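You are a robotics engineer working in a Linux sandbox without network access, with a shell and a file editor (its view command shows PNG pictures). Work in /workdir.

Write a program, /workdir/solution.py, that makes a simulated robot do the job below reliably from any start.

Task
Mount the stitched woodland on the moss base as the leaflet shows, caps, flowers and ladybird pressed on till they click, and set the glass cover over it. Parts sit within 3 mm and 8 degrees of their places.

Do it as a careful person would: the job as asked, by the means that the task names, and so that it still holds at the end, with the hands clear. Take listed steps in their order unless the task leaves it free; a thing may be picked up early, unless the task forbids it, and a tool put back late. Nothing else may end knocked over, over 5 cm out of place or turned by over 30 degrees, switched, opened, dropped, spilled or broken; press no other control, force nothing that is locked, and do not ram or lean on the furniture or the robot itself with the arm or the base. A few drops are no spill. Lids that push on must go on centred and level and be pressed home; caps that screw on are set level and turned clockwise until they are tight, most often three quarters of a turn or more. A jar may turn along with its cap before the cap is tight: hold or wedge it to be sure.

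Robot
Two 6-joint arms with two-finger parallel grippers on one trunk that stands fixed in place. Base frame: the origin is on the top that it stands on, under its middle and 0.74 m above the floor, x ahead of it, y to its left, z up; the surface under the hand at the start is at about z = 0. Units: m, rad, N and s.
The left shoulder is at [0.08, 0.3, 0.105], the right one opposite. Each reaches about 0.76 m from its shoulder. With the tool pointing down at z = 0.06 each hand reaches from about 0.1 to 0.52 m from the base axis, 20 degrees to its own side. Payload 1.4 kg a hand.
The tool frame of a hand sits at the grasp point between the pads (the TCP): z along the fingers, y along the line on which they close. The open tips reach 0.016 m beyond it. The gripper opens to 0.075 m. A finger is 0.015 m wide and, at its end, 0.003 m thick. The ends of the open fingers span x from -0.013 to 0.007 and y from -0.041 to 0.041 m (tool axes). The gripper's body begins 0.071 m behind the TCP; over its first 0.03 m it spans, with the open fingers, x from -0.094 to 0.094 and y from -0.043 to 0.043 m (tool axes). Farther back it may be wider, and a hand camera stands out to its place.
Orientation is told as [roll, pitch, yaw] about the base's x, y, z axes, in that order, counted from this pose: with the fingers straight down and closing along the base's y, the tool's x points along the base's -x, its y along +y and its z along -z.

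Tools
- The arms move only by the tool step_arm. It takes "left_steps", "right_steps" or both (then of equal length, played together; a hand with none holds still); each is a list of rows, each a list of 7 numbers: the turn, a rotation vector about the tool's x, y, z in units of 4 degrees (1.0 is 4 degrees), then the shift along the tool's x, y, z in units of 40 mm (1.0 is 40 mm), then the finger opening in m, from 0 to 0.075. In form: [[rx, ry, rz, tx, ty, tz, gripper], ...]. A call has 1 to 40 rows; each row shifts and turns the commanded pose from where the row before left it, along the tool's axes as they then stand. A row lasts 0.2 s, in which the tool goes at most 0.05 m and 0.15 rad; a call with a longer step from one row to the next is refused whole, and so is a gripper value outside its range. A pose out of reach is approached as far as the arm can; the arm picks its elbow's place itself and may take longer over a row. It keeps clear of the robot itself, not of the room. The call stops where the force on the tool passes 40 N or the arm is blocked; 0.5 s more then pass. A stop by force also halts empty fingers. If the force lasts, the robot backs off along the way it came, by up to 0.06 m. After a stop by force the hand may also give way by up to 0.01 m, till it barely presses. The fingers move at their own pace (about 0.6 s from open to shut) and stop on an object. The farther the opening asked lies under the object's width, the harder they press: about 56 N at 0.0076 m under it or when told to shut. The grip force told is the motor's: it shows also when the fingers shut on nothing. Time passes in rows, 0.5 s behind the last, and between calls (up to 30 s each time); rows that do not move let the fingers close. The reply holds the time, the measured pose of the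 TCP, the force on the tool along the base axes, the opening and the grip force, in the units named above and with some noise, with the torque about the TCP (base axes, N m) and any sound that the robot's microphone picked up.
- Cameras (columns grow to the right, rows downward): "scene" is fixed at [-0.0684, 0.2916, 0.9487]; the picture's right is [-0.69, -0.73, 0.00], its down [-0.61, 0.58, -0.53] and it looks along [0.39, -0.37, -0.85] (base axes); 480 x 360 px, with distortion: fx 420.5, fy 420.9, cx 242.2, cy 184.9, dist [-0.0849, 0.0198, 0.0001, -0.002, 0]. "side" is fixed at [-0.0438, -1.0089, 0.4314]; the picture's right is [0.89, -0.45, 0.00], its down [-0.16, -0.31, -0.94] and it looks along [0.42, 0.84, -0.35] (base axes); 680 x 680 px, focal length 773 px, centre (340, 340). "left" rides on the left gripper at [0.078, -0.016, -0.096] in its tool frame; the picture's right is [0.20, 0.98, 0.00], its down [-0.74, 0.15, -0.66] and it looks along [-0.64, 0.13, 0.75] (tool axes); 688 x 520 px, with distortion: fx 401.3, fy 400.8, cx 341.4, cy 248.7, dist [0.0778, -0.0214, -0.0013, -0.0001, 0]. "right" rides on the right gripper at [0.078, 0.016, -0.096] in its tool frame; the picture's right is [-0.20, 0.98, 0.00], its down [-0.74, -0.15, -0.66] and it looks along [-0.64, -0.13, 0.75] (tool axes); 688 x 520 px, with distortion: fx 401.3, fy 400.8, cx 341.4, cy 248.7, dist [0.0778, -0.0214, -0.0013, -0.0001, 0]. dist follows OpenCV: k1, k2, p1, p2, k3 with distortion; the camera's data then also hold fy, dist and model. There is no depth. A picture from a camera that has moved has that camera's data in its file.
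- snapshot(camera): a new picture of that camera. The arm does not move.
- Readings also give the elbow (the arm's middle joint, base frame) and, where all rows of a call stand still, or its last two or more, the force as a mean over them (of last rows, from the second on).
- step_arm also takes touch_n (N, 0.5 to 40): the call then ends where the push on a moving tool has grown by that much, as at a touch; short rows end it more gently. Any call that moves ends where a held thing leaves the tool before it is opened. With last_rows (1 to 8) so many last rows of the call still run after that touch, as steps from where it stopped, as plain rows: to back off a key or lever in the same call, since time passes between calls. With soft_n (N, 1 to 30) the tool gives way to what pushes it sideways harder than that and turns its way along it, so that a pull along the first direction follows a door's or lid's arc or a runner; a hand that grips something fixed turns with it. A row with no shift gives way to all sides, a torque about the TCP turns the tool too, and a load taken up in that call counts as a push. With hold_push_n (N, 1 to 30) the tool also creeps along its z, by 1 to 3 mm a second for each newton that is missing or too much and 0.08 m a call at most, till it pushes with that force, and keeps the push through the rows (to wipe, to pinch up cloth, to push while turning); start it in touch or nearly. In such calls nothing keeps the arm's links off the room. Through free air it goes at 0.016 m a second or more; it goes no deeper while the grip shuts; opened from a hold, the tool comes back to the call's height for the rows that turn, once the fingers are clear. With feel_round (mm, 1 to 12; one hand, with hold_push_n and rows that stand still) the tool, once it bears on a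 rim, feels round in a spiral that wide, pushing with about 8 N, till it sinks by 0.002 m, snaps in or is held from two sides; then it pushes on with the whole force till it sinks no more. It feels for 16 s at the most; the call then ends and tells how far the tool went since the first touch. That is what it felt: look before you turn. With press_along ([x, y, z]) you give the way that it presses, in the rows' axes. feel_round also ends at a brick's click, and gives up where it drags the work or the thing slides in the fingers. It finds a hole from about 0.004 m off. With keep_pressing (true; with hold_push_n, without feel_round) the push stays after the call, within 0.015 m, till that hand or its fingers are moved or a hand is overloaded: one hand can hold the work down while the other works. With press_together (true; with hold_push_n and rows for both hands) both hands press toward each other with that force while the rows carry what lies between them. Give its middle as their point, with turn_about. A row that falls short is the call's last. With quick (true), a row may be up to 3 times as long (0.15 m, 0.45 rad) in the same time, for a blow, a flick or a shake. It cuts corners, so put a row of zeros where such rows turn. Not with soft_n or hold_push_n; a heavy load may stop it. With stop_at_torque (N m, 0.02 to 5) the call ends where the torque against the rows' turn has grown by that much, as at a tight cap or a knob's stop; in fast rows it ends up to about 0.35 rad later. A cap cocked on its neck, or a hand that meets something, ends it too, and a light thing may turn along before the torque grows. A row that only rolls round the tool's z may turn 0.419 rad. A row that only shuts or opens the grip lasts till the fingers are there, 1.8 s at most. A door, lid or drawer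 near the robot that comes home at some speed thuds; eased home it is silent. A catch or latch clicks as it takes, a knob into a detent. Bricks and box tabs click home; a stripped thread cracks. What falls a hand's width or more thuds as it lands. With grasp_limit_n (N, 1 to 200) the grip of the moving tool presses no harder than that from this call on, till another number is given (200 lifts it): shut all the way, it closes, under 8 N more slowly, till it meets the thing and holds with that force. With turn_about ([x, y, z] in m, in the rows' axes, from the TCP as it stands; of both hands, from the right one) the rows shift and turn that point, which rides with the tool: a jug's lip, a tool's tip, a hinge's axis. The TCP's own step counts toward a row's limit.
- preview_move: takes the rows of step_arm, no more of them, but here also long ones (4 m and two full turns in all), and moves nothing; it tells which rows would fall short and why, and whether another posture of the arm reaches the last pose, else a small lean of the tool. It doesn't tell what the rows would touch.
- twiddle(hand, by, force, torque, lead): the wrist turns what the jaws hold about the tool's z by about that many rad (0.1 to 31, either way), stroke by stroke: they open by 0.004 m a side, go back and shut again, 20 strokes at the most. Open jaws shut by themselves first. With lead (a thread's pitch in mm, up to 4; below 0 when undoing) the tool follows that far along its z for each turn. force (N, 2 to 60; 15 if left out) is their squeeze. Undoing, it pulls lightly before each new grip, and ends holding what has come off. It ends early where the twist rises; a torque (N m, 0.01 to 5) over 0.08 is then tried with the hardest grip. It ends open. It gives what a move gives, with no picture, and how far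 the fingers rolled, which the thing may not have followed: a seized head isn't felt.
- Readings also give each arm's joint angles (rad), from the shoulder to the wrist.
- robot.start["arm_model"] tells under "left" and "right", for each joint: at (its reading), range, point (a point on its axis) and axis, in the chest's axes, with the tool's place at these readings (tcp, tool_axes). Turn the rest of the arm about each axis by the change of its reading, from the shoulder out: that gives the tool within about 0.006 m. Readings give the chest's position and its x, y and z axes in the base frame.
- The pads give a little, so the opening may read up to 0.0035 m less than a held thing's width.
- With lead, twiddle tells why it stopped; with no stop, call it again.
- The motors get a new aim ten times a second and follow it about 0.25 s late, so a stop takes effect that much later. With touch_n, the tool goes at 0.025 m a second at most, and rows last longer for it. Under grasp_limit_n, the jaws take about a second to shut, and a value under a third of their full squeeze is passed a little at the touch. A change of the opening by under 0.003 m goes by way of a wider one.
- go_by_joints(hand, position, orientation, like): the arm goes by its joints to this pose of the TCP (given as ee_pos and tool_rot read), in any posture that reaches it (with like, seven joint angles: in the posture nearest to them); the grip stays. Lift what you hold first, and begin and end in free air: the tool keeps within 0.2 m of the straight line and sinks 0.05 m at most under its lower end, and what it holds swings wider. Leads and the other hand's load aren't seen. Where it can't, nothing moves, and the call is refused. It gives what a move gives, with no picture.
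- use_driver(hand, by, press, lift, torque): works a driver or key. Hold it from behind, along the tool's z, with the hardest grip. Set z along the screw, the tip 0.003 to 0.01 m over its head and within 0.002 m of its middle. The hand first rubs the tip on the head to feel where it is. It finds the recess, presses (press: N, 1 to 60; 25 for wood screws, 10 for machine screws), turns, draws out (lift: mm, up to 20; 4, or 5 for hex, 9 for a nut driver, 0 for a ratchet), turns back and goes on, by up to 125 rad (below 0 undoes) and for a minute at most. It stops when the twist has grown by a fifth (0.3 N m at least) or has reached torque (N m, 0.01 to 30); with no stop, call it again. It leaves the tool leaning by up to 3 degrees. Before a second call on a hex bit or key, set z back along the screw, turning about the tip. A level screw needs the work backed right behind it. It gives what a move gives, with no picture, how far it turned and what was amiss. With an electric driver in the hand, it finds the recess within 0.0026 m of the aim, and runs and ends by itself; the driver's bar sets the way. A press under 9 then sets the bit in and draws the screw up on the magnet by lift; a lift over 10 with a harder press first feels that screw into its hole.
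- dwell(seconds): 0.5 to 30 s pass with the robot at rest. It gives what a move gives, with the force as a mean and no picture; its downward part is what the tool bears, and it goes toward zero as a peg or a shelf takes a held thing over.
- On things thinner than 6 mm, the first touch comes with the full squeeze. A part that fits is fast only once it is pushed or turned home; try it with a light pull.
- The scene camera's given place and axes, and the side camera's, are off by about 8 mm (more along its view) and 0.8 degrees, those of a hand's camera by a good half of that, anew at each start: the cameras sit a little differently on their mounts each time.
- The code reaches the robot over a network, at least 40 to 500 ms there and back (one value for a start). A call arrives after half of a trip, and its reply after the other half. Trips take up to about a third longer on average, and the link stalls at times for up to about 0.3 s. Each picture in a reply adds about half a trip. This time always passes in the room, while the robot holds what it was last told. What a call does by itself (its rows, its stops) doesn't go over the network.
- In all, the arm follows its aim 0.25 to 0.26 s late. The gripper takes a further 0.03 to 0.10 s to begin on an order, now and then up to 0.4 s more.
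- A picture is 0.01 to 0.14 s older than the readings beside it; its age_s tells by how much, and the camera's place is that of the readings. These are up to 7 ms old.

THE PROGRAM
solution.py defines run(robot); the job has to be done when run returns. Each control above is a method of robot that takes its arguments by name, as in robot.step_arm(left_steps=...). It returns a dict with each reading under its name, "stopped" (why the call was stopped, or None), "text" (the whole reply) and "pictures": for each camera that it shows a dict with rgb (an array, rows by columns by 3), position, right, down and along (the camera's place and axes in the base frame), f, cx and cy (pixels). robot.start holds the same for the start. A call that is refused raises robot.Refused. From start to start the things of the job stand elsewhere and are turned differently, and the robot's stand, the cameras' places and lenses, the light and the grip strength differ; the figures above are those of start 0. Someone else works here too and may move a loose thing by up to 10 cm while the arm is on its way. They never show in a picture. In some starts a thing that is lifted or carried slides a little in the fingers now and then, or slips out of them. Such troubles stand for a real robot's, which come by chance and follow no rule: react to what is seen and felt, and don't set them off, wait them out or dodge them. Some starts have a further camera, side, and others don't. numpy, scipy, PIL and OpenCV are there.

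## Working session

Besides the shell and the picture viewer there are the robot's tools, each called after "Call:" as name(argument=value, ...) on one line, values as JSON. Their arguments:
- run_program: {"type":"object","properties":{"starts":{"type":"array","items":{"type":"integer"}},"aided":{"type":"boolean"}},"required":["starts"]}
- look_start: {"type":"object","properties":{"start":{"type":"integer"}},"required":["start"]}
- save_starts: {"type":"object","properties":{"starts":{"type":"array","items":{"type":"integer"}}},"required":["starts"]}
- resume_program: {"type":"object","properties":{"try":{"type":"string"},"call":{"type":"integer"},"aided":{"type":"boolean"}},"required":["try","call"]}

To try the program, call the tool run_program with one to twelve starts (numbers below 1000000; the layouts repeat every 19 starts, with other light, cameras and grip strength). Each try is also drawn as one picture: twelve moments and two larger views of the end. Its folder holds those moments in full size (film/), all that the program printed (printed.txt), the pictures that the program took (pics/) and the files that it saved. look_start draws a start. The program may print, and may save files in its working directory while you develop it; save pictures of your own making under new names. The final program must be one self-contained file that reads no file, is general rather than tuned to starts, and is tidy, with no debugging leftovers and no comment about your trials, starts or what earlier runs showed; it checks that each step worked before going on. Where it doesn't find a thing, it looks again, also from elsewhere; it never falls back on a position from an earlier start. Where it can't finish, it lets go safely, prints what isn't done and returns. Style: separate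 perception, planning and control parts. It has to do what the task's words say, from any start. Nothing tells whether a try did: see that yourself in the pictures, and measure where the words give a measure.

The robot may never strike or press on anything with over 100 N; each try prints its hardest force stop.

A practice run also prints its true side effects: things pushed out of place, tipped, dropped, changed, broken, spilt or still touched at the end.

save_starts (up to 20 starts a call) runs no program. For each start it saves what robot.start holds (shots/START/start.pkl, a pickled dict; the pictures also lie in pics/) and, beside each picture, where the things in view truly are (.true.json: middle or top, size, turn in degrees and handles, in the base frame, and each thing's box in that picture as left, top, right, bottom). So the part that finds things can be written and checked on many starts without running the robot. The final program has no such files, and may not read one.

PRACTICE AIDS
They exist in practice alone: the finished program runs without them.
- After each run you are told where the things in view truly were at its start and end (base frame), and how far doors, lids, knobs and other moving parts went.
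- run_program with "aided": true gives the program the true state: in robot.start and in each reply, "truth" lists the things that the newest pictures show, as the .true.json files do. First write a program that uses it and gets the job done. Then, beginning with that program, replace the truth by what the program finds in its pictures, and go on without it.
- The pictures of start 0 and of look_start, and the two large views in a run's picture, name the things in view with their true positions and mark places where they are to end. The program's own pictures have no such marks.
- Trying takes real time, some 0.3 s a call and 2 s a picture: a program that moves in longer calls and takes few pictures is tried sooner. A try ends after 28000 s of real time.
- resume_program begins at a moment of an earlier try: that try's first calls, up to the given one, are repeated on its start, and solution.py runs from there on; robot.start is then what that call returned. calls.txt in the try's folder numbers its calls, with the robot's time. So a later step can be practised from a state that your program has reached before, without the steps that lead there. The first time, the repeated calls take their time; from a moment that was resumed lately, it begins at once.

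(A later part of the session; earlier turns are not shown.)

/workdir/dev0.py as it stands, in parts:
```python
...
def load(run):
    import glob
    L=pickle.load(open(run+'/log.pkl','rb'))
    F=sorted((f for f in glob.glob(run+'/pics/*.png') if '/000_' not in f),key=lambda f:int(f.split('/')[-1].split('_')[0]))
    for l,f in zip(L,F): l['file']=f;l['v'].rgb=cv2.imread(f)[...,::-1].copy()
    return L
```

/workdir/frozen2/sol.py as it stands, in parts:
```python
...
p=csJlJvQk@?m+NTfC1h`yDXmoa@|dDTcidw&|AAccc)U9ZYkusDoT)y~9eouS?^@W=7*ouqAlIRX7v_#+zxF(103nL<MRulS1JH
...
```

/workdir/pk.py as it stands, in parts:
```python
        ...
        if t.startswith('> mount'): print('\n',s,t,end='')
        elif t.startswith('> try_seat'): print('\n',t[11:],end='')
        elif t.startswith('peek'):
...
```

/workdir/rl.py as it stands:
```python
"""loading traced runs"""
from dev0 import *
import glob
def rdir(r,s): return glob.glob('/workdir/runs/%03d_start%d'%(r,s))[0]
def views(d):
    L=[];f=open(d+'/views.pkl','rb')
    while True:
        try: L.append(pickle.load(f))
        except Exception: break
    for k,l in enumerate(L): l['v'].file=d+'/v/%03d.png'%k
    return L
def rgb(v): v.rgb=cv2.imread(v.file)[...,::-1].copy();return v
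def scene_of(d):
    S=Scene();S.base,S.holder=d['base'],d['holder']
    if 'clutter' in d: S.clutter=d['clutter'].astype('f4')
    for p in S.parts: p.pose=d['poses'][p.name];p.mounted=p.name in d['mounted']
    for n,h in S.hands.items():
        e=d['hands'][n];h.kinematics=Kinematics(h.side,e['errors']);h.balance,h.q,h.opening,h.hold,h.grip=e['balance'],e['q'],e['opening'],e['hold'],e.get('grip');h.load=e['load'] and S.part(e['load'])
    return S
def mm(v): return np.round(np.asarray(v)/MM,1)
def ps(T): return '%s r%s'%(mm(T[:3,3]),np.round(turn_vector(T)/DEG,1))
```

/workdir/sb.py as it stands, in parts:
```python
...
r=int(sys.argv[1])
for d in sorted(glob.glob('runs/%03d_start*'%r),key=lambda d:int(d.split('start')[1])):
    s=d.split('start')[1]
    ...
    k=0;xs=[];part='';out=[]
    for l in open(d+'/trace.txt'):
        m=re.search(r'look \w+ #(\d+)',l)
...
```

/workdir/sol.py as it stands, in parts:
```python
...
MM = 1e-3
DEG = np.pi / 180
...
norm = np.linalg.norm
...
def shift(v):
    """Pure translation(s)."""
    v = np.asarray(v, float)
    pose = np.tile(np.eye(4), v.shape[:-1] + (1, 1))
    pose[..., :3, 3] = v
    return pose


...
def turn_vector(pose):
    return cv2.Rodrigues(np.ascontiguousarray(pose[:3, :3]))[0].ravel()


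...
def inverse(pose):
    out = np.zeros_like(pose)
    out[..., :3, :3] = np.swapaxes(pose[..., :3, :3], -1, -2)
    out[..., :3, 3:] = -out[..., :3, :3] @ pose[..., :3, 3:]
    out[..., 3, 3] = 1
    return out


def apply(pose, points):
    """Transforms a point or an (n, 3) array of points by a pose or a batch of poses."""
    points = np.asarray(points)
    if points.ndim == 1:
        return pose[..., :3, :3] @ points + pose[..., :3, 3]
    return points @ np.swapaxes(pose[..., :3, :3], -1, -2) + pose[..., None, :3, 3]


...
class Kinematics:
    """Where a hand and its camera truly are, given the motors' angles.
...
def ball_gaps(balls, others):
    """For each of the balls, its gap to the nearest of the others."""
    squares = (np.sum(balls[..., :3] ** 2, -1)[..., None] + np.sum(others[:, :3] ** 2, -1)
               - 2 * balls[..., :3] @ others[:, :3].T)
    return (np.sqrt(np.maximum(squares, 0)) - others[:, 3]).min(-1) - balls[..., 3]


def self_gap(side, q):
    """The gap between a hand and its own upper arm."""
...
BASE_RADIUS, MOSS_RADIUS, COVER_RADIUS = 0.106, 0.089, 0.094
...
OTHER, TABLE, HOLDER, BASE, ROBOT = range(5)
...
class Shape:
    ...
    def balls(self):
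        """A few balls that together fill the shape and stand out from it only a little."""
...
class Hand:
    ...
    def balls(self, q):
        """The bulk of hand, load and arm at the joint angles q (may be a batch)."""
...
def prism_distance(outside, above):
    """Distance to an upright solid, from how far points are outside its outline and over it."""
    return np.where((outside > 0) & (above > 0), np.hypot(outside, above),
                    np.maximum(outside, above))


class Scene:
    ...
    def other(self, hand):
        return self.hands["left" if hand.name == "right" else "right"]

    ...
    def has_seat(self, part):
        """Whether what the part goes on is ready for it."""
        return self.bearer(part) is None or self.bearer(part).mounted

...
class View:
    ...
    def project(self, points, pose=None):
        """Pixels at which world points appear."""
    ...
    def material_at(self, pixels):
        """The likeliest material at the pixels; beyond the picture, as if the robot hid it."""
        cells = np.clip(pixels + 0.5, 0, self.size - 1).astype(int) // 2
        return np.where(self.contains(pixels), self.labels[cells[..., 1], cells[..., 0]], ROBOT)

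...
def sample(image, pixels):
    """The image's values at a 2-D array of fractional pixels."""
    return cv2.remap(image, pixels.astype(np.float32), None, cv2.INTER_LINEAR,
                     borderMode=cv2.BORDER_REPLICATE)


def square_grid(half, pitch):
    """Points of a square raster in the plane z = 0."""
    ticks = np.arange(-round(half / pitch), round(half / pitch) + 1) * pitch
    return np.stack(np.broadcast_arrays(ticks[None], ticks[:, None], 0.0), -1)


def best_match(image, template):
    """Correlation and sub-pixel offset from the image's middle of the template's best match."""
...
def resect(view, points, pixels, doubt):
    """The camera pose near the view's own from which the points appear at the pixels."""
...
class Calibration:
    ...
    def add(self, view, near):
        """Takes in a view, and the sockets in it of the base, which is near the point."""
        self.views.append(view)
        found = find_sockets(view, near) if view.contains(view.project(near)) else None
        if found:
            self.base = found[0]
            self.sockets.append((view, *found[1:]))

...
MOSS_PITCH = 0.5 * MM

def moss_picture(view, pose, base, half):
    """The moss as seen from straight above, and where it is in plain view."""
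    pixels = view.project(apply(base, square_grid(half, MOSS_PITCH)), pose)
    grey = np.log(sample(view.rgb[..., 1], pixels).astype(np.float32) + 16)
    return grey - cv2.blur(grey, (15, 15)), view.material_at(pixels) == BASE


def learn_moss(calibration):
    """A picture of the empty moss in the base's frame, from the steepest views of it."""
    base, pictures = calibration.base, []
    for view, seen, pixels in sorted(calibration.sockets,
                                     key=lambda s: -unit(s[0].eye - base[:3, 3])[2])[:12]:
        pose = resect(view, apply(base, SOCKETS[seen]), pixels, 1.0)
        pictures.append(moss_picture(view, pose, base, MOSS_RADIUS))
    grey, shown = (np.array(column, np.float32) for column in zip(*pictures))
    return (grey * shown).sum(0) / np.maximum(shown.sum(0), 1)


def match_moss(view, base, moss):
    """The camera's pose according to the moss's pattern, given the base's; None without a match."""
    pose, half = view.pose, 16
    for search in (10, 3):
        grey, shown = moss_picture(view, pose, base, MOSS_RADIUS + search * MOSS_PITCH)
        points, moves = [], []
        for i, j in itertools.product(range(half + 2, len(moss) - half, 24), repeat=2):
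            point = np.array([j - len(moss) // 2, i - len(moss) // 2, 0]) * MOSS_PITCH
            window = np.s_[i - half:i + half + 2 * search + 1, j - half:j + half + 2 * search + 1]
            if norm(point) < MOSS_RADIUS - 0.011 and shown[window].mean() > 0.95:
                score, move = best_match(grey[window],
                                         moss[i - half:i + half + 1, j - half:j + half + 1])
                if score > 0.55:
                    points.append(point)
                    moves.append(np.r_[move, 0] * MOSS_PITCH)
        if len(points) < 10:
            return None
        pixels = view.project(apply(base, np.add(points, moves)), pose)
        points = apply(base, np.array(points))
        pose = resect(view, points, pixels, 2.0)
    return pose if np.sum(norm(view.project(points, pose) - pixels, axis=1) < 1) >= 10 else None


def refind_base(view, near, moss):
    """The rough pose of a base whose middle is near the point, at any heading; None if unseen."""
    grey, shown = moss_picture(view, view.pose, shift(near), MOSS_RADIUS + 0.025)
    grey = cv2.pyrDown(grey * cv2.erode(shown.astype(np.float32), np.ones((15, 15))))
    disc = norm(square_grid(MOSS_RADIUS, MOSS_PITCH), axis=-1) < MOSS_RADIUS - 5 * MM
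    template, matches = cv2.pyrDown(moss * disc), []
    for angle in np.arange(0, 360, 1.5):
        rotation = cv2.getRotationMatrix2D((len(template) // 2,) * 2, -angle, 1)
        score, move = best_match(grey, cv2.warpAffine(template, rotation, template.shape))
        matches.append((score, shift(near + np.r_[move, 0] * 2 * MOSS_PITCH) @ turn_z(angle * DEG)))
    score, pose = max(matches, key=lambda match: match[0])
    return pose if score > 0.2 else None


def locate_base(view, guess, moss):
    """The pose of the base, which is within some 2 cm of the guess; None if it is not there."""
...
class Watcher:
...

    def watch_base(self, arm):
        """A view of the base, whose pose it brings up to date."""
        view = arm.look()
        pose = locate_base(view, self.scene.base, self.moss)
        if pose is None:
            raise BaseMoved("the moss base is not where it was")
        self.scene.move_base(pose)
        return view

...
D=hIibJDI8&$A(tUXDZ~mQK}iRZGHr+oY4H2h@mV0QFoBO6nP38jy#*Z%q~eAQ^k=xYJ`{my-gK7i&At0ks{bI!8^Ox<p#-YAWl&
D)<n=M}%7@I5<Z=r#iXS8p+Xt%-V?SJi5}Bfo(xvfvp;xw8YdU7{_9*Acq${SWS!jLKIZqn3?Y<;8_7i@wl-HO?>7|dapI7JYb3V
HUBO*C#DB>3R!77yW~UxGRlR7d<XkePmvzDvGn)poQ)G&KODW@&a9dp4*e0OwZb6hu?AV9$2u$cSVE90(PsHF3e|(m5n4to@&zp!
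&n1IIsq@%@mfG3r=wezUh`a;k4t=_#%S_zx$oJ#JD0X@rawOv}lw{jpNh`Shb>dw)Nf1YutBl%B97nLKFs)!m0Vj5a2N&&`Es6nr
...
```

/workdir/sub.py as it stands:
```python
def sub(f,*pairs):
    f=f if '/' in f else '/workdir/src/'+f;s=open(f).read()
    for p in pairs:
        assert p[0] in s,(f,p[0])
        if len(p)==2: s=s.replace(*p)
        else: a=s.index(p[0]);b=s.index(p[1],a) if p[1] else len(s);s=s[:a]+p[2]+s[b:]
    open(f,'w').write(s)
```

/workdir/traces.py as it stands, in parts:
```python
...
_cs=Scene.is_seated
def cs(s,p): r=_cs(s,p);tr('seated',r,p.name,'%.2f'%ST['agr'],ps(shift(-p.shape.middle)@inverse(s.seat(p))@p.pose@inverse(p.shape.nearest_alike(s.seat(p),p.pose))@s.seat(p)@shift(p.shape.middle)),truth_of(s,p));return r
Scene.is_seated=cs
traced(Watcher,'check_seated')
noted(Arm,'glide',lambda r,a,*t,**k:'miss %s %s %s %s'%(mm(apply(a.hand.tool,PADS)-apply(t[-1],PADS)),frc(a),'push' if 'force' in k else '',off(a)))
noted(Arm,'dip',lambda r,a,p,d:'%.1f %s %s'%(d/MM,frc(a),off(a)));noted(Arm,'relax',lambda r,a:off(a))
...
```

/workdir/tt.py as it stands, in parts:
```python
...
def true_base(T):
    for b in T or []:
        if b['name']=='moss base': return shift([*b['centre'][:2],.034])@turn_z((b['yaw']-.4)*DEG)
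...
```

View /workdir/v/a.png

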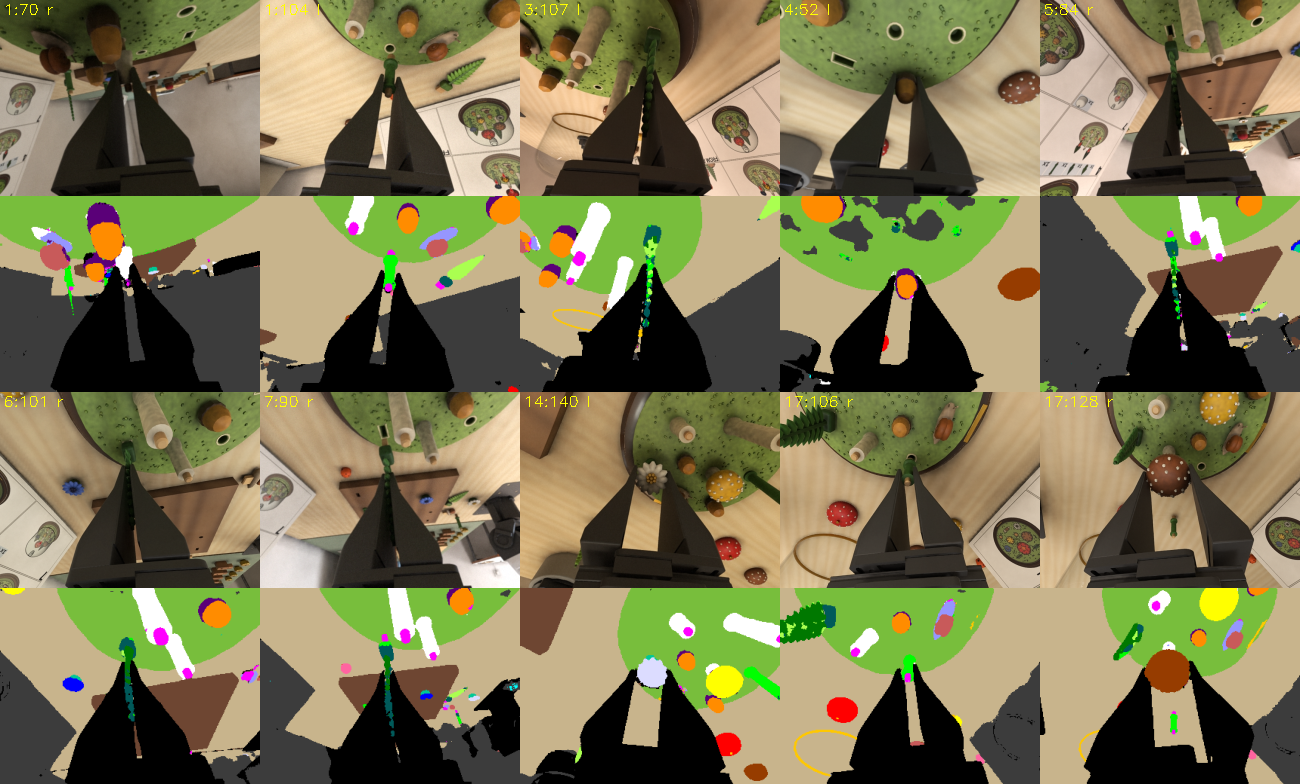

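```bash
cd /workdir && grep -n "def resect" -A18 src/45_calibration.py; cp sol.py frozen2/sol.py; cat > tmp/e.py <<'EOF'
import sys;sys.path.insert(0,'/workdir')
from sub import sub
sub('52_surroundings.py',
('def moss_picture(','def learn_moss','''def moss_picture(view, pose, base, half):
    """The pattern of the moss as seen from straight above, and where nothing hides it."""
    grid = square_grid(half, MOSS_PITCH)
    pixels = view.project(apply(base, grid), pose)
    grey = np.log(sample(view.rgb[..., 1], pixels).astype(np.float32) + 16)
    shown = (view.material_at(pixels) < ROBOT) & (norm(grid, axis=-1) < half)
    shown = cv2.erode(shown.astype(np.float32), np.ones((5, 5)))
    mean = cv2.blur(grey * shown, (15, 15)) / np.maximum(cv2.blur(shown, (15, 15)), 1e-3)
    return (grey - mean) * shown, shown


'''),
('    return (grey * shown).sum(0)','    return grey.sum(0)'),
('def match_moss(','def refind_base','''def match_moss(view, base, moss):
    """The camera's pose according to the moss's pattern, given the base's; None without a match."""
    pose, half = view.pose, 14
    for search in (10, 3):
        grey, shown = moss_picture(view, pose, base, MOSS_RADIUS)
        padded, points, moves = np.pad(moss, search), [], []
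        for i, j in itertools.product(range(half + 2, len(moss) - half, 18), repeat=2):
            patch = np.s_[i - half:i + half + 1, j - half:j + half + 1]
            window = np.s_[i - half:i + half + 2 * search + 1, j - half:j + half + 2 * search + 1]
            if shown[patch].mean() > 0.6:
                score, move = best_match(padded[window], grey[patch])
                if score > 0.55:
                    points.append([j - len(moss) // 2, i - len(moss) // 2, 0])
                    moves.append([*move, 0])
        if len(points) < 8:
            return None
        pixels = view.project(apply(base, np.multiply(points, MOSS_PITCH)), pose)
        points = apply(base, np.add(points, moves) * MOSS_PITCH)
        pose = resect(view, points, pixels, 2.0)
    agreeing = norm(view.project(points, pose) - pixels, axis=1) < 1
    return pose if agreeing.sum() >= 8 and agreeing.mean() > 0.6 else None


'''),
('''    grey, shown = moss_picture(view, view.pose, shift(near), MOSS_RADIUS + 0.025)
''','    disc =','''    grey = cv2.pyrDown(moss_picture(view, view.pose, shift(near), MOSS_RADIUS + 0.025, BASE)[0])
'''),
('def moss_picture(view, pose, base, half):','def moss_picture(view, pose, base, half, materials=(OTHER, TABLE, HOLDER, BASE)):'),
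('(view.material_at(pixels) < ROBOT) & (norm','np.isin(view.material_at(pixels), materials) & (norm'))
sub('./traces.py',("def cs(s,p): r=_cs(s,p);tr(","def cs(s,p):\n    r=_cs(s,p)\n    if p.pose is None or not s.has_seat(p): return r\n    tr("))
EOF
python3 tmp/e.py; python3 build.py; cat > t_moss.py <<'EOF'
from rl import *
from tt import *
import sol
r=int(sys.argv[1]);_rs=sol.resect;last={}
def rs(v,p,x,*a):
    P=_rs(v,p,x,*a);e=norm(v.project(p,P)-x,axis=1);last['n']=(len(e),int((e<1).sum()));return P
sol.resect=rs
for s in map(int,sys.argv[2:]):
    d=rdir(r,s);L=views(d);C=pickle.load(open(d+'/cache.pkl','rb'));B0=None;out=[];N=[];t=0;D=[]
    for k,l in enumerate(L):
        B=true_base(l['truth']);B0=B if B0 is None else B0
        if not re.search('mount',l['tag']) or B is None or norm(B-B0)>.004: continue
        v=rgb(l['v']);v.segments;last['n']=(0,0);t0=time.process_time();b=locate_base(v,l['state']['base'],C['moss']);t+=time.process_time()-t0;N.append(last['n'][1]);v.rgb=None
        if b is None or last['n'][1]<16: out.append('%d:%s%s'%(k,last['n'],'FAIL' if b is None else ''))
        else: D.append(np.r_[(b-C['base'])[:3,3]/MM,turn_vector(b@inverse(C['base']))/DEG])
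    print(s,len(N),'med',np.median(N),'cpu %.2f'%(t/len(N)),'sd',np.std(D,0).round(1),*out,flush=True)
EOF
(timeout 550 python3 t_moss.py 16 1 3 4 5 6 > tmp/a.txt & timeout 550 python3 t_moss.py 16 7 14 16 17 > tmp/b.txt; wait; cat tmp/a.txt tmp/b.txt)
```

```text
36:def resect(view, points, pixels, doubt):
37-    """The camera pose near the view's own from which the points appear at the pixels."""
38-    def residuals(change):
39-        miss = view.project(points, nudged(view.pose, change)) - pixels
40-        return np.r_[soften(miss.ravel() / 0.2, doubt), change / doubt * [1, 1, 1, 4, 4, 4]]
41-
42-    return nudged(view.pose, least_squares(residuals, np.zeros(6), rounds=20))
43-
44-
45-@lru_cache
46-def rim_template(slot):
47-    """The light rim of a round socket or of a slot, as seen from above."""
48-    x, y, _ = np.moveaxis(square_grid(12, 0.25), -1, 0)
49-    away = np.hypot(x, y) - 5.5
50-    if slot:
51-        away = np.minimum(np.hypot(np.maximum(abs(x) - 8.3, 0), abs(y) - 4.4),
52-                          np.hypot(x + 8.3, np.maximum(abs(y) - 4.4, 0)))
53-    return np.exp(-away ** 2).astype(np.float32)
54-
1 42 med 123.0 cpu 0.17 sd [0.8 0.8 0.7 0.3 0.3 0.1] 70:(9, 6)FAIL
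3 39 med 83.0 cpu 0.16 sd [0.6 0.8 1.  0.2 0.2 0.1]
4 7 med 119.0 cpu 0.15 sd [1.1 0.6 0.9 0.2 0.2 0.1]
5 52 med 103.5 cpu 0.18 sd [0.8 0.8 0.8 0.2 0.3 0.1]
6 36 med 100.5 cpu 0.16 sd [1.3 1.3 1.8 0.2 0.4 0.2]
7 71 med 95.0 cpu 0.18 sd [1.3 0.8 1.3 0.3 0.3 0.1]
14 55 med 97.0 cpu 0.18 sd [1.2 0.9 1.8 0.3 0.3 0.1]
16 28 med 114.0 cpu 0.21 sd [1.2 1.1 1.2 0.3 0.1 0.1]
17 56 med 102.5 cpu 0.18 sd [1.5 0.8 1.3 0.3 0.2 0.1]
```

```bash
cd /workdir && cat > ts.py <<'EOF'
"""ts.py run [regex of part] : one item per try_seat: z after dip/light/picture/firm; * = click"""
import sys,re,glob,numpy as np,collections
r=int(sys.argv[1]);R=collections.defaultdict(list)
def vec(k,l):
    m=re.search(k+r' ?\[([^\]]*)\]',l);return np.array(m.group(1).split(),float) if m else None
for d in sorted(glob.glob('runs/%03d_start*'%r),key=lambda d:int(d.split('start')[1])):
    s=d.split('start')[1];cur=None
    for l in open(d+'/trace.txt'):
        m=re.search(r"> mount \('(\w)\w+', '(.*)'",l)
        if m: cur=['%s%s@%s'%(s,m.group(1),l.split()[0])];R[m.group(2)].append(cur);ph=0
        if cur is None: continue
        if '> try_seat' in l: cur.append('/');ph=0
        if ' press ' in l: ph=1;cur.append('%.0fN%s'%(vec('F',l)[2],'*' if 'CLICKED' in l else ''))
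        if 'watch_base' in l and ph and vec('off',l) is not None: cur.append('z%.1f'%vec('off',l)[2])
        if ' X mount' in l: cur.append('X');cur=None
        elif ' seated ' in l: m=re.search(r'seated (\w).*? (\d\.\d\d) \[([^\]]*)\] r\[([^\]]*)',l);cur.append('=%s%s,%.1f,%.0f°'%(m.group(1),m.group(2)[1:],float(m.group(3).split()[2]),np.linalg.norm(np.array(m.group(4).split(),float))));cur=None
for p,v in R.items():
    if re.search(sys.argv[2] if sys.argv[2:] else '',p): print(p+':',' | '.join(' '.join(c).replace('/ ','/') for c in v))
EOF
python3 ts.py 16
```

```text
inner acorn: 1l@101 /15N z10.3 /13N z0.5 24N =T.79,0.4,0° | 3l@102 /16N z7.7 /16N z12.0 /16N z11.8 /12N z0.5 26N =T.65,0.1,0° | 4l@101 /12N z-2.4 25N =T.76,0.2,1° | 5l@103 /12N z-1.6 26N =T.72,1.3,1° | 6r@101 /9N z-1.4 25N =T.70,0.6,0° | 7l@102 /15N z8.7 /14N z0.3 25N =T.76,0.1,0° | 14r@100 /11N z-2.4 24N =T.76,0.3,1° | 16l@90 /13N z-0.8 28N =T.86,-0.8,1° | 17r@99 /X | 17r@110 25N =T.78,-0.2,0°
outer acorn: 1l@135 /7N z1.1 25N =T.68,0.8,0° | 3l@157 /14N z-0.9 22N =T.84,0.3,1° | 4l@121 /15N X | 4l@135 /12N z-1.2 25N =T.82,0.3,1° | 5r@131 /16N z1.2 26N =T.66,2.4,3° | 6l@122 /16N z9.7 /14N z12.1 /16N z12.0 /12N z4.5 26N X | 6r@179 /16N z9.8 /8N z1.9 24N =T.77,0.7,1° | 7r@147 /13N z-0.6 23N =T.75,0.5,1° | 14r@122 /17N z9.6 /12N z0.3 24N =T.73,0.7,0° | 16r@143 /9N z-1.5 25N =T.78,0.3,0° | 17l@124 /16N z8.6 /14N z0.1 26N =T.82,0.6,0°
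snail: 1l@156 /10N z1.3 25N =T.80,2.3,1° | 3l@181 /13N z1.0 26N =T.84,2.3,2° | 4l@162 /X | 4l@173 25N =T.79,2.4,1° | 5l@154 /10N z-0.4 28N =T.76,1.8,1° | 14l@151 /12N z-0.0 25N =T.82,2.1,1° | 17l@158 /18N z10.5 /X | 17l@175 25N =T.81,0.8,1°
short stalk: 1r@192 /13N X | 1r@210 X | 3l@203 /13N z-1.6 26N =T.88,0.0,0° | 5l@178 /14N z0.4 25N =T.91,0.5,1° | 6r@236 /13N z0.5 26N =T.91,0.7,0° | 7l@189 /16N z-1.4 28N =T.92,-0.2,0° | 14l@172 /14N z-0.9 26N =T.90,-0.3,0° | 16l@184 /14N z-0.3 26N =T.92,-0.5,0° | 17l@188 /X | 17l@202 25N =T.88,-0.0,0°
medium stalk: 1l@234 /15N z0.9 27N =T.90,0.1,0° | 3l@221 /16N z10.2 /12N z0.5 24N =T.91,0.8,0° | 4l@205 /12N z-0.9 26N =T.92,0.5,1° | 5l@198 /14N z-1.0 26N =T.92,0.0,0° | 6r@258 /16N z3.0 25N =T.93,0.5,0° | 7l@214 /12N z-1.6 26N =T.93,-0.2,0° | 14l@195 /13N z-1.3 25N =T.93,-0.0,0° | 16l@209 /16N z-0.3 25N =T.92,0.1,1° | 17l@215 /15N z8.7 /13N z0.4 24N =T.90,-0.5,0°
tall stalk: 1l@255 /13N z1.0 24N =T.93,-0.1,0° | 3l@256 /13N z0.1 26N X | 3l@270 24N =T.92,-0.2,0° | 4l@236 /11N z-0.8 28N =T.89,0.2,0° | 5l@218 /12N z-1.2 28N =T.92,-0.2,0° | 6l@280 /14N z0.1 26N =T.92,0.1,0° | 7l@235 /13N z-1.0 24N =T.93,0.1,0° | 14l@216 /15N z10.6 /14N z0.1 25N =T.92,0.4,1° | 16l@233 /16N z-0.6 X | 16l@243 /17N z11.1 /X | 17l@247 /12N z-2.3 26N =T.85,-0.2,0°
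tall fern: 1l@275 /9N z3.5 24N =T.28,2.4,1° | 3l@324 /16N z6.4 /15N X | 5r@259 /X | 5r@267 /X | 6r@322 /13N X | 7r@274 /X | 7r@282 /X | 16r@312 /13N z8.8 /14N z11.5 /17N z11.3 /17N z8.3 /17N z12.9 /17N X | 17r@286 /16N z9.3 /14N z2.1 24N =T.34,-0.7,0°
short stem: 1l@332 /X | 1l@339 /X | 3l@505 /X | 5l@324 /12N z-1.4 25N =T.87,0.2,1° | 7l@326 /11N z-2.0 27N =T.91,0.2,0° | 14l@362 /14N z-1.0 25N =T.87,0.4,0° | 16l@471 /12N z-0.8 26N =T.88,-0.1,0° | 17r@360 /X | 17r@370 /X
tall stem: 1l@362 /12N z0.9 24N =T.81,-1.6,0° | 3l@625 /X | 5l@344 /15N z10.8 /14N z-0.4 26N =T.93,0.3,0° | 7l@376 /18N z8.0 /14N z11.4 /12N z0.5 25N =T.92,0.4,1° | 14l@382 /14N z10.2 /18N z11.9 /15N z11.7 /15N z0.1 24N =T.90,0.9,1° | 16r@495 /14N z2.9 24N =T.91,-2.4,1° | 17l@391 /14N z7.6 /12N z0.8 26N =T.85,-1.8,0°
brown cap: 1l@389 /15N* z-0.5 26N* =T.88,-1.2,1° | 3l@741 /X | 3l@750 /X | 5l@424 /13N* z-0.3 25N* =T.87,-0.2,0° | 7r@498 /11N* z0.3 23N* =T.88,-0.5,1° | 16r@564 /15N* z-0.9 25N* =T.73,2.8,0° | 17r@451 /X | 17r@459 /X
blue flower: 1l@413 /X | 1l@420 /13N* X | 5r@463 /13N* z-0.5 22N* =T.72,-0.2,2° | 7r@530 /10N* z-1.3 21N* =T.74,0.6,1° | 16r@605 /14N* z-0.9 25N* =T.79,-1.3,0° | 17l@485 /14N* X | 17l@499 /X
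short fern: 3r@441 /X | 6r@417 /X | 14r@295 /15N z3.4 24N X | 14l@338 /X | 16r@441 /15N z10.2 /9N z4.1 26N =T.40,1.2,1° | 17r@338 /14N z4.0 25N =T.41,-1.1,1°
yellow cap: 3l@673 /X | 3l@688 /X | 5r@378 /15N* z0.0 26N* =T.87,0.2,1° | 7r@421 /12N* z0.4 22N* =T.85,0.7,0° | 14r@440 /13N* z-0.2 24N* =T.81,1.4,1° | 16r@519 /14N* z-0.9 25N* =T.86,-1.2,0° | 17r@425 /14N* z-0.7 26N* =T.82,-0.2,1°
white flower: 5l@401 /12N* z0.4 25N* =T.81,-1.3,0° | 7r@468 /11N* z-0.5 23N* =T.79,-0.8,1° | 14l@464 /13N z-0.6 26N X | 14l@482 /12N z-1.0 26N X | 16r@542 /14N* z-1.6 25N* =T.78,0.9,1°
red cap: 7r@566 /15N* z-0.2 25N* =T.90,-2.3,1° | 17r@534 /13N* z-0.4 26N* =T.90,-1.6,2°
ladybird: 7r@590 /15N z-4.2 26N z-4.4 /X | 7r@625 /15N* z-2.3 27N* X | 17r@557 /16N* z0.2 26N* X
```

```bash
cd /workdir && cat > tl.sh <<'EOF'
#!/bin/bash
# tl.sh run start from to [exclude]
awk -v a=$3 -v b=$4 '$1>=a && $1<=b' runs/$(printf %03d $1)_start$2/trace.txt | grep -vE " base \[| X (mount|pick|recover|set_down|try_seat)|settle|> (recover|try_seat|let_go|lower|close_on)|${5:-zzz}" | cut -c1-5,19-${W:-150} | sed 's/  */ /g;s/\[ /[/g'
EOF
chmod +x tl.sh; ./tl.sh 16 17 103 112; echo; ./tl.sh 16 17 545 575 "travel|relax"; echo; ./tl.sh 16 7 580 612 "travel|relax|look"; python3 - <<'EOF'
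import pickle,sys;sys.path.insert(0,'/workdir')
from rl import *
for s,n in((17,109),(4,172),(16,242),(16,278)):
    C=pickle.load(open(rdir(16,s)+'/end.pkl','rb'))['calls']
    c=[c for c in C if c[0]==n][0];h='left' if 'left_steps' in c[2] else 'right';print(s,c[3]['stopped'][60:330],c[3][h+'_joint angles'],c[3][h+'_contact_force'],c[3][h+'_moment'])
EOF
```

```text
 103 glide miss [-1. 0.5 -0.2] F[-0.9 0.1 3.2] w17.7 off [1.1 0.6 15.8]
 104 look right #43
 104 watch_base off [0.3 0.5 14.7] T [-0.7 -0.8 15. ] tilt 0
 104 measure_load 0.58 hold [-0.3 -0.1 0.4] r[0.1 -0.5 -0.1] off [0.4 0.7 14.7] T [-0.7 -0.8 15. ] tilt 0
 108 dip 12.1 F[-3.8 -1.2 4.3] w17.7 off [-0.2 -0.2 10.5]
 109 !! step_arm stopped in row 10 (right hand): the force on the tool passed its limit at 40 N (the readings are from after the stop)
 109 PRINT Setback: stopped in row 10 (right hand): the force on the tool passed its limit at 40 N (the readings are from after the stop
 110 plan inner acorn cost 0.6 right 19/22/1 
 110 > mount ('right', 'inner acorn')
 111 press 25 F[-0.1 0.9 25.2] w17.7 off [-1. 6.8 -7.8] 
 112 relax off [-0.5 1.1 -0.6]

 547 glide miss [-0.2 0.3 -2.8] F[-0.6 -3.8 -2.2] w65.1 
 548 look right #153
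 548 watch_base 
 548 > check_seated 
 548 seated True red cap 0.90 [-1. 0.1 -1.6] r[0.1 -1.7 -0. ] T [-1.2 1.1 0.5] tilt 0
 548 plan ladybird cost 4.3 right 18/7/30 pick 
 548 > pick ('right', 'ladybird', '[551.7 -297.6 0.4] r[0. -0. 3.]')
 552 look right #154
 552 confirm ladybird 0.87 [1.4 0.4 -0.7] r[-0. 0. -0.2]
 553 glide miss [-0.8 0.4 5. ] F[0.4 -0.7 4.1] w29.1 
 553 move_in dz -1.5
 555 = F[-0.1 -1.4 1.1] w16.8
 556 glide miss [0.8 0.1 0.3] F[-1. 0. -2.3] w16.8 
 557 look right #155
 557 measure_load 0.85 hold [2.1 -0.2 -0.4] r[0. -0. 0.] 
 557 plan ladybird cost 2.1 right 18/6/30 
 557 > mount ('right', 'ladybird')
 559 look right #156
 559 watch_base off [-1.6 0.8 16.8] 
 559 measure_load 0.58 hold [2. -0. -0.4] r[0. -0. 0.] off [-1.8 0.8 16.7] 
 560 glide miss [-0.6 0.3 0.1] F[4.1 2.2 1.7] w16.8 off [0.9 0.2 8.1]
 561 look right #157
 561 watch_base off [0.8 0.5 8.1] 
 561 measure_load 0.54 hold [1.5 0.1 -0.4] r[0. -0. -0.] off [0.5 0.8 7.9] 
 566 dip 12.1 F[-2.2 -2.7 1.6] w16.8 off [0.6 -0.3 -0.4]
 567 !! step_arm None right joints allow a turn about the tool's z of: [0.0, -4.189] | heard: snap | stops so far: 3, the hardest at 4
 567 press 13 F[0. -0.8 15.6] w16.8 off [-1. 0.9 -5. ] CLICKED
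 568 look right #158
 568 watch_base off [-0.9 -1.7 0.2] 
 569 press 25 F[0.6 -0.3 26.3] w16.8 off [-0.6 -0. -8. ] CLICKED
 569 = True
 572 glide miss [1.3 0.1 -1.2] F[0.3 0.6 -2.5] w27.6 
 573 look right #159
 573 watch_base 
 573 > check_seated 
 573 X check_seated Lost the ladybird does not sit in its place
 573 PRINT Setback: the ladybird does not sit in its place.
 573 > seek ['ladybird']
 575 look left #160

 580 glide miss [1.2 0.1 -0.7] F[-1.1 -4.3 -2.3] w64.8 
 581 watch_base 
 581 > check_seated 
 581 seated True red cap 0.90 [-0.4 0.1 -2.3] r[-0.1 -0.6 0. ] T [0.7 -0.4 0.5] tilt 0
 581 plan ladybird cost 4.8 right 18/7/20 pick 
 581 > pick ('right', 'ladybird', '[425.5 87.9 0.2] r[0. 0. 8.4]')
 584 confirm ladybird 0.87 [-0.7 0.9 -0.5] r[0.1 -0. -0.3]
 585 glide miss [-2.8 0.6 8.4] F[0.3 2.6 8.9] w26.2 
 585 move_in dz 1.9
 588 = F[-1.9 -2.7 0.9] w16.8
 589 glide miss [-0.6 0.2 -3.9] F[-3.4 -5.3 -0.6] w16.8 
 590 measure_load 0.78 hold [1.9 0.1 0. ] r[0. 0. 0.] 
 590 plan ladybird cost 1.7 right 18/6/20 
 590 > mount ('right', 'ladybird')
 592 watch_base off [2. -2.6 17.7] 
 592 measure_load 0.48 hold [3.7 0.5 0. ] r[0. 0. 0.] off [0.4 -2.2 18.4] 
 593 glide miss [0. -1. 0.8] F[1.6 4. 2.4] w16.8 off [-0.2 1.3 8.8]
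 594 watch_base off [0.4 0.4 8.8] 
 594 measure_load 0.38 hold [-3.9 -1.5 7. ] r[0.1 -0.1 0. ] off [5.3 -1.5 -0.3] 
 595 glide miss [0.5 0. -0.3] F[-1.9 -0.4 -2.3] w16.8 off [-0.4 -0. 7.7]
 596 watch_base off [-0.1 0.1 7.6] 
 596 measure_load 0.54 hold [-4.1 -1.5 7. ] r[0.1 -0.1 0. ] off [0. 0.1 7.5] 
 597 dip 12.5 F[-2.6 -2.5 -0.6] w16.8 off [-0.3 -0.1 -3.6]
 598 press 13 F[-1.1 -0.8 14.8] w16.8 off [-0.9 -0.2 -6.6] 
 599 watch_base off [-3.1 -1.6 -4.2] 
 600 press 25 F[0. 0.1 25.8] w16.8 off [-1.7 1.5 -11. ] 
 601 watch_base off [-2.8 -1.1 -4.4] 
 601 learn_from_touch [-0.3 -0.6 2. ] r[0.1 -0.1 0. ]
 603 dip -6.0 F[2.6 2.5 0.5] w16.8 off [-7.4 -2. 17.3]
 603 = False
 604 watch_base off [-5. 0.7 8.5] 
 604 measure_load 0.58 hold [-0.4 -0.3 2. ] r[0.1 -0.1 0. ] off [-4.9 1.1 8.5] 
 605 glide miss [-0.2 -1.4 0.4] F[2.4 3.7 2.3] w16.8 off [-0.2 1.7 8.4]
 606 watch_base off [1.7 0.6 8.7] 
 606 PRINT Setback: the ladybird has slipped in the right hand.
 607 > put_away right
 607 > set_down right
 610 glide miss [-1.7 1.4 3.4] F[0.7 0.3 4.1] w16.8 off [-93.5 167.6 -124.7]
17  its limit at 40 N (the readings are from after the stop); the commanded pose is now the measured one [0.833, 0.295, 0.0, 1.756, 1.101, 1.553, -1.723] [-0.4, 1.0, 3.5] [0.07, -0.03, 0.04]
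4 its limit at 40 N (the readings are from after the stop); the commanded pose is now the measured one [0.785, 0.534, 0.0, 1.388, 1.189, 1.59, -0.22] [0.6, -0.7, 2.9] [-0.03, -0.03, -0.01]
16 nded pose is now the measured one [1.002, 0.92, 0.0, 0.663, 1.124, 1.567, 0.119] [0.8, -1.9, 5.1] [-0.01, -0.02, -0.02]
16 ts limit at 40 N (the readings are from after the stop); the commanded pose is now the measured one [1.0, 0.911, 0.0, 0.677, 1.115, 1.571, 0.133] [0.1, -1.4, 3.7] [0.0, 0.0, 0.02]
```

```bash
cd /workdir && cat > cl.py <<'EOF'
"""cl.py run s:n ... : the remarks in a call's reply"""
from rl import *
for a in sys.argv[2:]:
    s,n=map(int,a.split(':'));C=pickle.load(open(rdir(int(sys.argv[1]),s)+'/end.pkl','rb'))['calls']
    c=[c for c in C if c[0]==n][0];h='left' if 'left_steps' in c[2] or c[2].get('hand')=='left' else 'right'
    print(a,len(c[2].get(h+'_steps',[])),np.round(c[3][h+'_joint angles'],2),' | '.join(l for l in c[3]['text'].splitlines() if not re.match(r'(left|right)(_| joints allow)|clock|chest|stops so',l))[:330])
EOF
python3 cl.py 16 1:211 5:483 6:169 14:268; ./tl.sh 16 6 164 169 "look"; ./tl.sh 16 5 478 483 look; ./tl.sh 16 3 262 266 look; ./tl.sh 16 14 260 268 look
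```

```text
1:211 19 [-0.8  -0.26  0.    1.44  1.52  1.59 -0.  ] right hand out of reach, approached as far as the arm can: row 12 (row 12: joint 4 at its end (1 is at the shoulder); short by 0.015 m and 0.087 rad)
5:483 14 [ 1.56 -0.24  0.    2.53  0.94  1.93 -1.21] right hand out of reach, approached as far as the arm can: row 9 (row 9: the arm would meet the robot's body; short by 0.003 m and 0.0 rad)
6:169 8 [ 1.45  0.92  0.    0.8   1.33  2.03 -1.67] left hand out of reach, approached as far as the arm can: row 6 (row 6: the arm would meet the other arm; short by 0.003 m and 0.0 rad)
14:268 4 [ 1.54 -0.36  0.    2.55  0.97  1.61 -1.14] left hand out of reach, approached as far as the arm can: row 1 (row 1: the arm would meet the robot's body; short by 0.006 m and 0.017 rad)
 164 press 13 F[0.4 2.8 11.6] w17.7 off [-0.1 -5.6 -0.3] 
 165 watch_base off [1. -3.7 4.5] T [1.4 -2.8 4. ] tilt 8
 166 press 25 F[0.3 -0.5 26.1] w17.7 off [1.2 -6.8 -2.6] 
 166 = True
 167 relax off [3.1 -1.9 6.4]
 169 !! step_arm None left hand out of reach, approached as far as the arm can: row 6 (row 6: the arm would meet the other arm; short 
 169 X let_go Trouble the left hand fell short of its aim
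 169 PRINT Setback: the left hand fell short of its aim.
 169 plan outer acorn cost 2.2 right 19/22/0 pick 
 169 > pick ('right', 'outer acorn', '[248.2 -177.3 21.6] r[1.9 -3.8 179.8]')
 478 glide miss [1.1 0.3 -1.5] F[-0.7 -3.4 -1.9] w41.4 
 479 watch_base 
 479 > check_seated 
 479 seated True blue flower 0.72 [-0.5 0.3 -0.2] r[-0.7 -1.7 -0. ] 
 479 plan red cap cost 2.0 right 52/7/20 pick 
 479 > pick ('right', 'red cap', '[160.6 -162.1 -1. ] r[0.2 -0.2 -3.6]')
 481 travel right [1.63 -0.28 2.45 1.08 -0.36 -1.17] miss [2.8 -0.3 -1.4]
 482 confirm red cap 0.89 [2. -0.2 -0.5] r[-0.1 -0. -1.7]
 483 !! step_arm None right hand out of reach, approached as far as the arm can: row 9 (row 9: the arm would meet the robot's body; sho
 483 PRINT Setback: the right hand fell short of its aim.
 483 plan red cap cost 2.3 right 52/7/20 pick 
 483 > pick ('right', 'red cap', '[162.7 -162.3 -1.4] r[0.1 -0.2 -5.3]')
 262 press 13 F[-0.9 2. 13. ] w11.9 off [-0.4 -0.5 -1.7] 
 263 watch_base off [0.2 0.2 0.1] T [3. 1.7 0.5] tilt 5
 264 press 25 F[-2.6 3.2 25.6] w11.9 off [-0.8 -0.4 -3.3] 
 264 = True
 265 relax off [-1.1 1.6 2.6]
 266 X let_go Trouble out of the left hand's reach
 266 PRINT Setback: out of the left hand's reach.
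 266 plan tall stalk cost 1.3 left 13/57/-20 pick 
 266 > pick ('left', 'tall stalk', '[350.1 2. 23.4] r[0.9 2. -54.7]')
 261 travel left [-0.54 -0.57 2.12 1.48 0.01 0.76] miss [1.3 -2.4 0.1]
 262 = [('tall fern', '[121. 178. 4.9] r[78.9 -53.3 -42.9]')]
 262 seated False tall fern 0.66 [-190. -288.8 -68.7] r[92.3 11.5 19.9] T tilt 93
 262 plan tall fern cost 8.8 left 20/20/-90 pick takers
 262 > pick ('left', 'tall fern', '[121. 178. 4.9] r[78.9 -53.3 -42.9]')
 264 travel right [-0.8 -0.3 1.35 1.3 0. 0. ] miss [1.3 0.3 -2. ]
 265 travel left [-1.54 -0.4 2.49 1.06 0.02 1.15] miss [0.3 -1. 2.3]
 266 confirm tall fern 0.86 [-1. -0.9 -0.1] r[0. 0.1 0.8]
 267 glide miss [3.6 1.9 10.9] F[0.7 0.7 11.4] w29.8 
 267 move_in dz 4.3
 268 !! step_arm None left hand out of reach, approached as far as the arm can: row 1 (row 1: the arm would meet the robot's body; sho
 268 X close_on Trouble the left hand fell short of its aim
 268 PRINT Setback: the left hand fell short of its aim.
 268 plan short fern cost 7.5 left 20/16/-110 pick takers
 268 > pick ('left', 'short fern', '[559.2 322.9 6.1] r[57.2 89.1 78.2]')
```

```bash
cd /workdir && cat > t_meet.py <<'EOF'
from rl import *
def terms(S,h,q,qo,w):
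    H=replace(S.hands[h],opening=w,load=None,kinematics=Kinematics(SIDES[h],-Kinematics.USUAL/Kinematics.SPREAD));O=replace(S.other(S.hands[h]),load=None,kinematics=Kinematics(-SIDES[h],-Kinematics.USUAL/Kinematics.SPREAD));B=H.balls(q);x,y,z,r=B.T
    feet=prism_distance(np.hypot(x-.06,abs(y)-.3)-.05,z-.1)-r;mast=np.hypot(x+.32*np.maximum(z-.06,0),y)-np.where(z<.08,.045,.035)-r
    pl=prism_distance(prism_distance(abs(x-.06)-.042,abs(abs(y)-.3)-.106),z-.026)-r;ot=ball_gaps(B,O.balls(qo));n=len(B)-13
    feet[n:n+4]=1;pl[n:n+4]=1
    return np.array([feet.min(),mast.min(),pl.min(),ot.min(),self_gap(SIDES[h],q)])/MM,[feet.argmin(),mast.argmin(),pl.argmin(),ot.argmin()]
def Q(rep,h): a=rep[h+'_joint angles'];s=SIDES[h];return np.array([-s*a[0],a[1],a[3],a[4],s*(a[5]-np.pi/2),-s*a[6]])
S=Scene();OK=[]
for d in sorted(glob.glob('runs/0*_start*/end.pkl')):
    if int(d[5:8])<int(sys.argv[1]): continue
    for c in pickle.load(open(d,'rb'))['calls']:
        if c[1]!='step_arm': continue
        h='left' if 'left_steps' in c[2] else 'right';o='right' if h=='left' else 'left';t,i=terms(S,h,Q(c[3],h),Q(c[3],o),c[3][h+'_width']);m=re.search('would meet ([^;]*)',c[3]['text'])
        if m: print(d[5:16],c[0],m.group(1),t.round(),np.array(i),Q(c[3],h).round(2),Q(c[3],o).round(1)[:2])
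        else: OK.append(t)
print('feet mast plates other self; fine:',np.sort(OK,0)[[0,3,10,30,100]].round().T)
EOF
timeout 300 python3 t_meet.py 11
```

```text
013_start3/ 370 the other arm [193. 149. 166.  -3. 183.] [75 50 20 74] [-1.16  0.42  1.63  1.08  0.28  1.38] [0.3 0.3]
013_start3/ 1191 the other arm [259. 218. 241.   5. 178.] [62 63 62 74] [-0.74  0.33  1.59  1.17  0.08 -1.57] [0.4 0.6]
016_start1/ 504 the robot's body [ 58.  40.  -1. 143.  31.] [62 74 26 75] [-1.46 -0.01  2.4   1.01  0.18  0.67] [-0.1 -0.2]
016_start1/ 510 the robot's body [ 46.  65.   2. 113.  39.] [38 20 30 75] [-1.4  -0.22  2.49  0.97  0.11  0.99] [ 0.2 -0.2]
016_start14 268 the robot's body [ 48.  39.  10. 240.  28.] [42 75 29 75] [-1.54 -0.36  2.55  0.97  0.04  1.14] [-0.8 -0.3]
016_start3/ 601 the robot's body [213.   1. 232. 171. 214.] [41 68 50 20] [ 2.23  0.73  1.57 -0.94 -0.94  1.33] [ 0.8 -0.3]
016_start3/ 952 the robot's body [116.   0.  89.  46. 187.] [14 41  1 75] [-1.73  0.34  1.68  1.    0.49  1.73] [-1.5 -0.3]
016_start3/ 957 the robot's body [ 55.  11.  17.  18. 185.] [17 70  5 75] [-1.72  0.66  1.43  1.02  0.3   1.52] [-1.5 -0.3]
016_start5/ 483 the robot's body [ 57.  24.  16. 229.  48.] [18 75 13 75] [ 1.56 -0.24  2.53  0.94 -0.36 -1.21] [ 0.8 -0.3]
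016_start5/ 488 the robot's body [ 56.  23.  16. 229.  48.] [18 75 13 75] [ 1.57 -0.23  2.53  0.95 -0.36 -1.19] [ 0.8 -0.3]
016_start6/ 169 the other arm [ 36.  83.  64. -26. 172.] [53 66 20 74] [-1.45  0.92  0.8   1.33  0.46  1.67] [-1.5 -0.3]
016_start7/ 553 the robot's body [ 56.  84.   5. 296.  50.] [38 14 26 74] [ 0.96 -0.02  2.39  1.06  0.24  0.75] [ 1.5 -0.3]
feet mast plates other self; fine: [[  9.  10.  23.  34.  44.]
 [ -1.   4.  13.  18.  32.]
 [  0.   9.  13.  22.  50.]
 [-29. -28. -25. -23. -17.]
 [  2.   2.   5.  12.  22.]]
```

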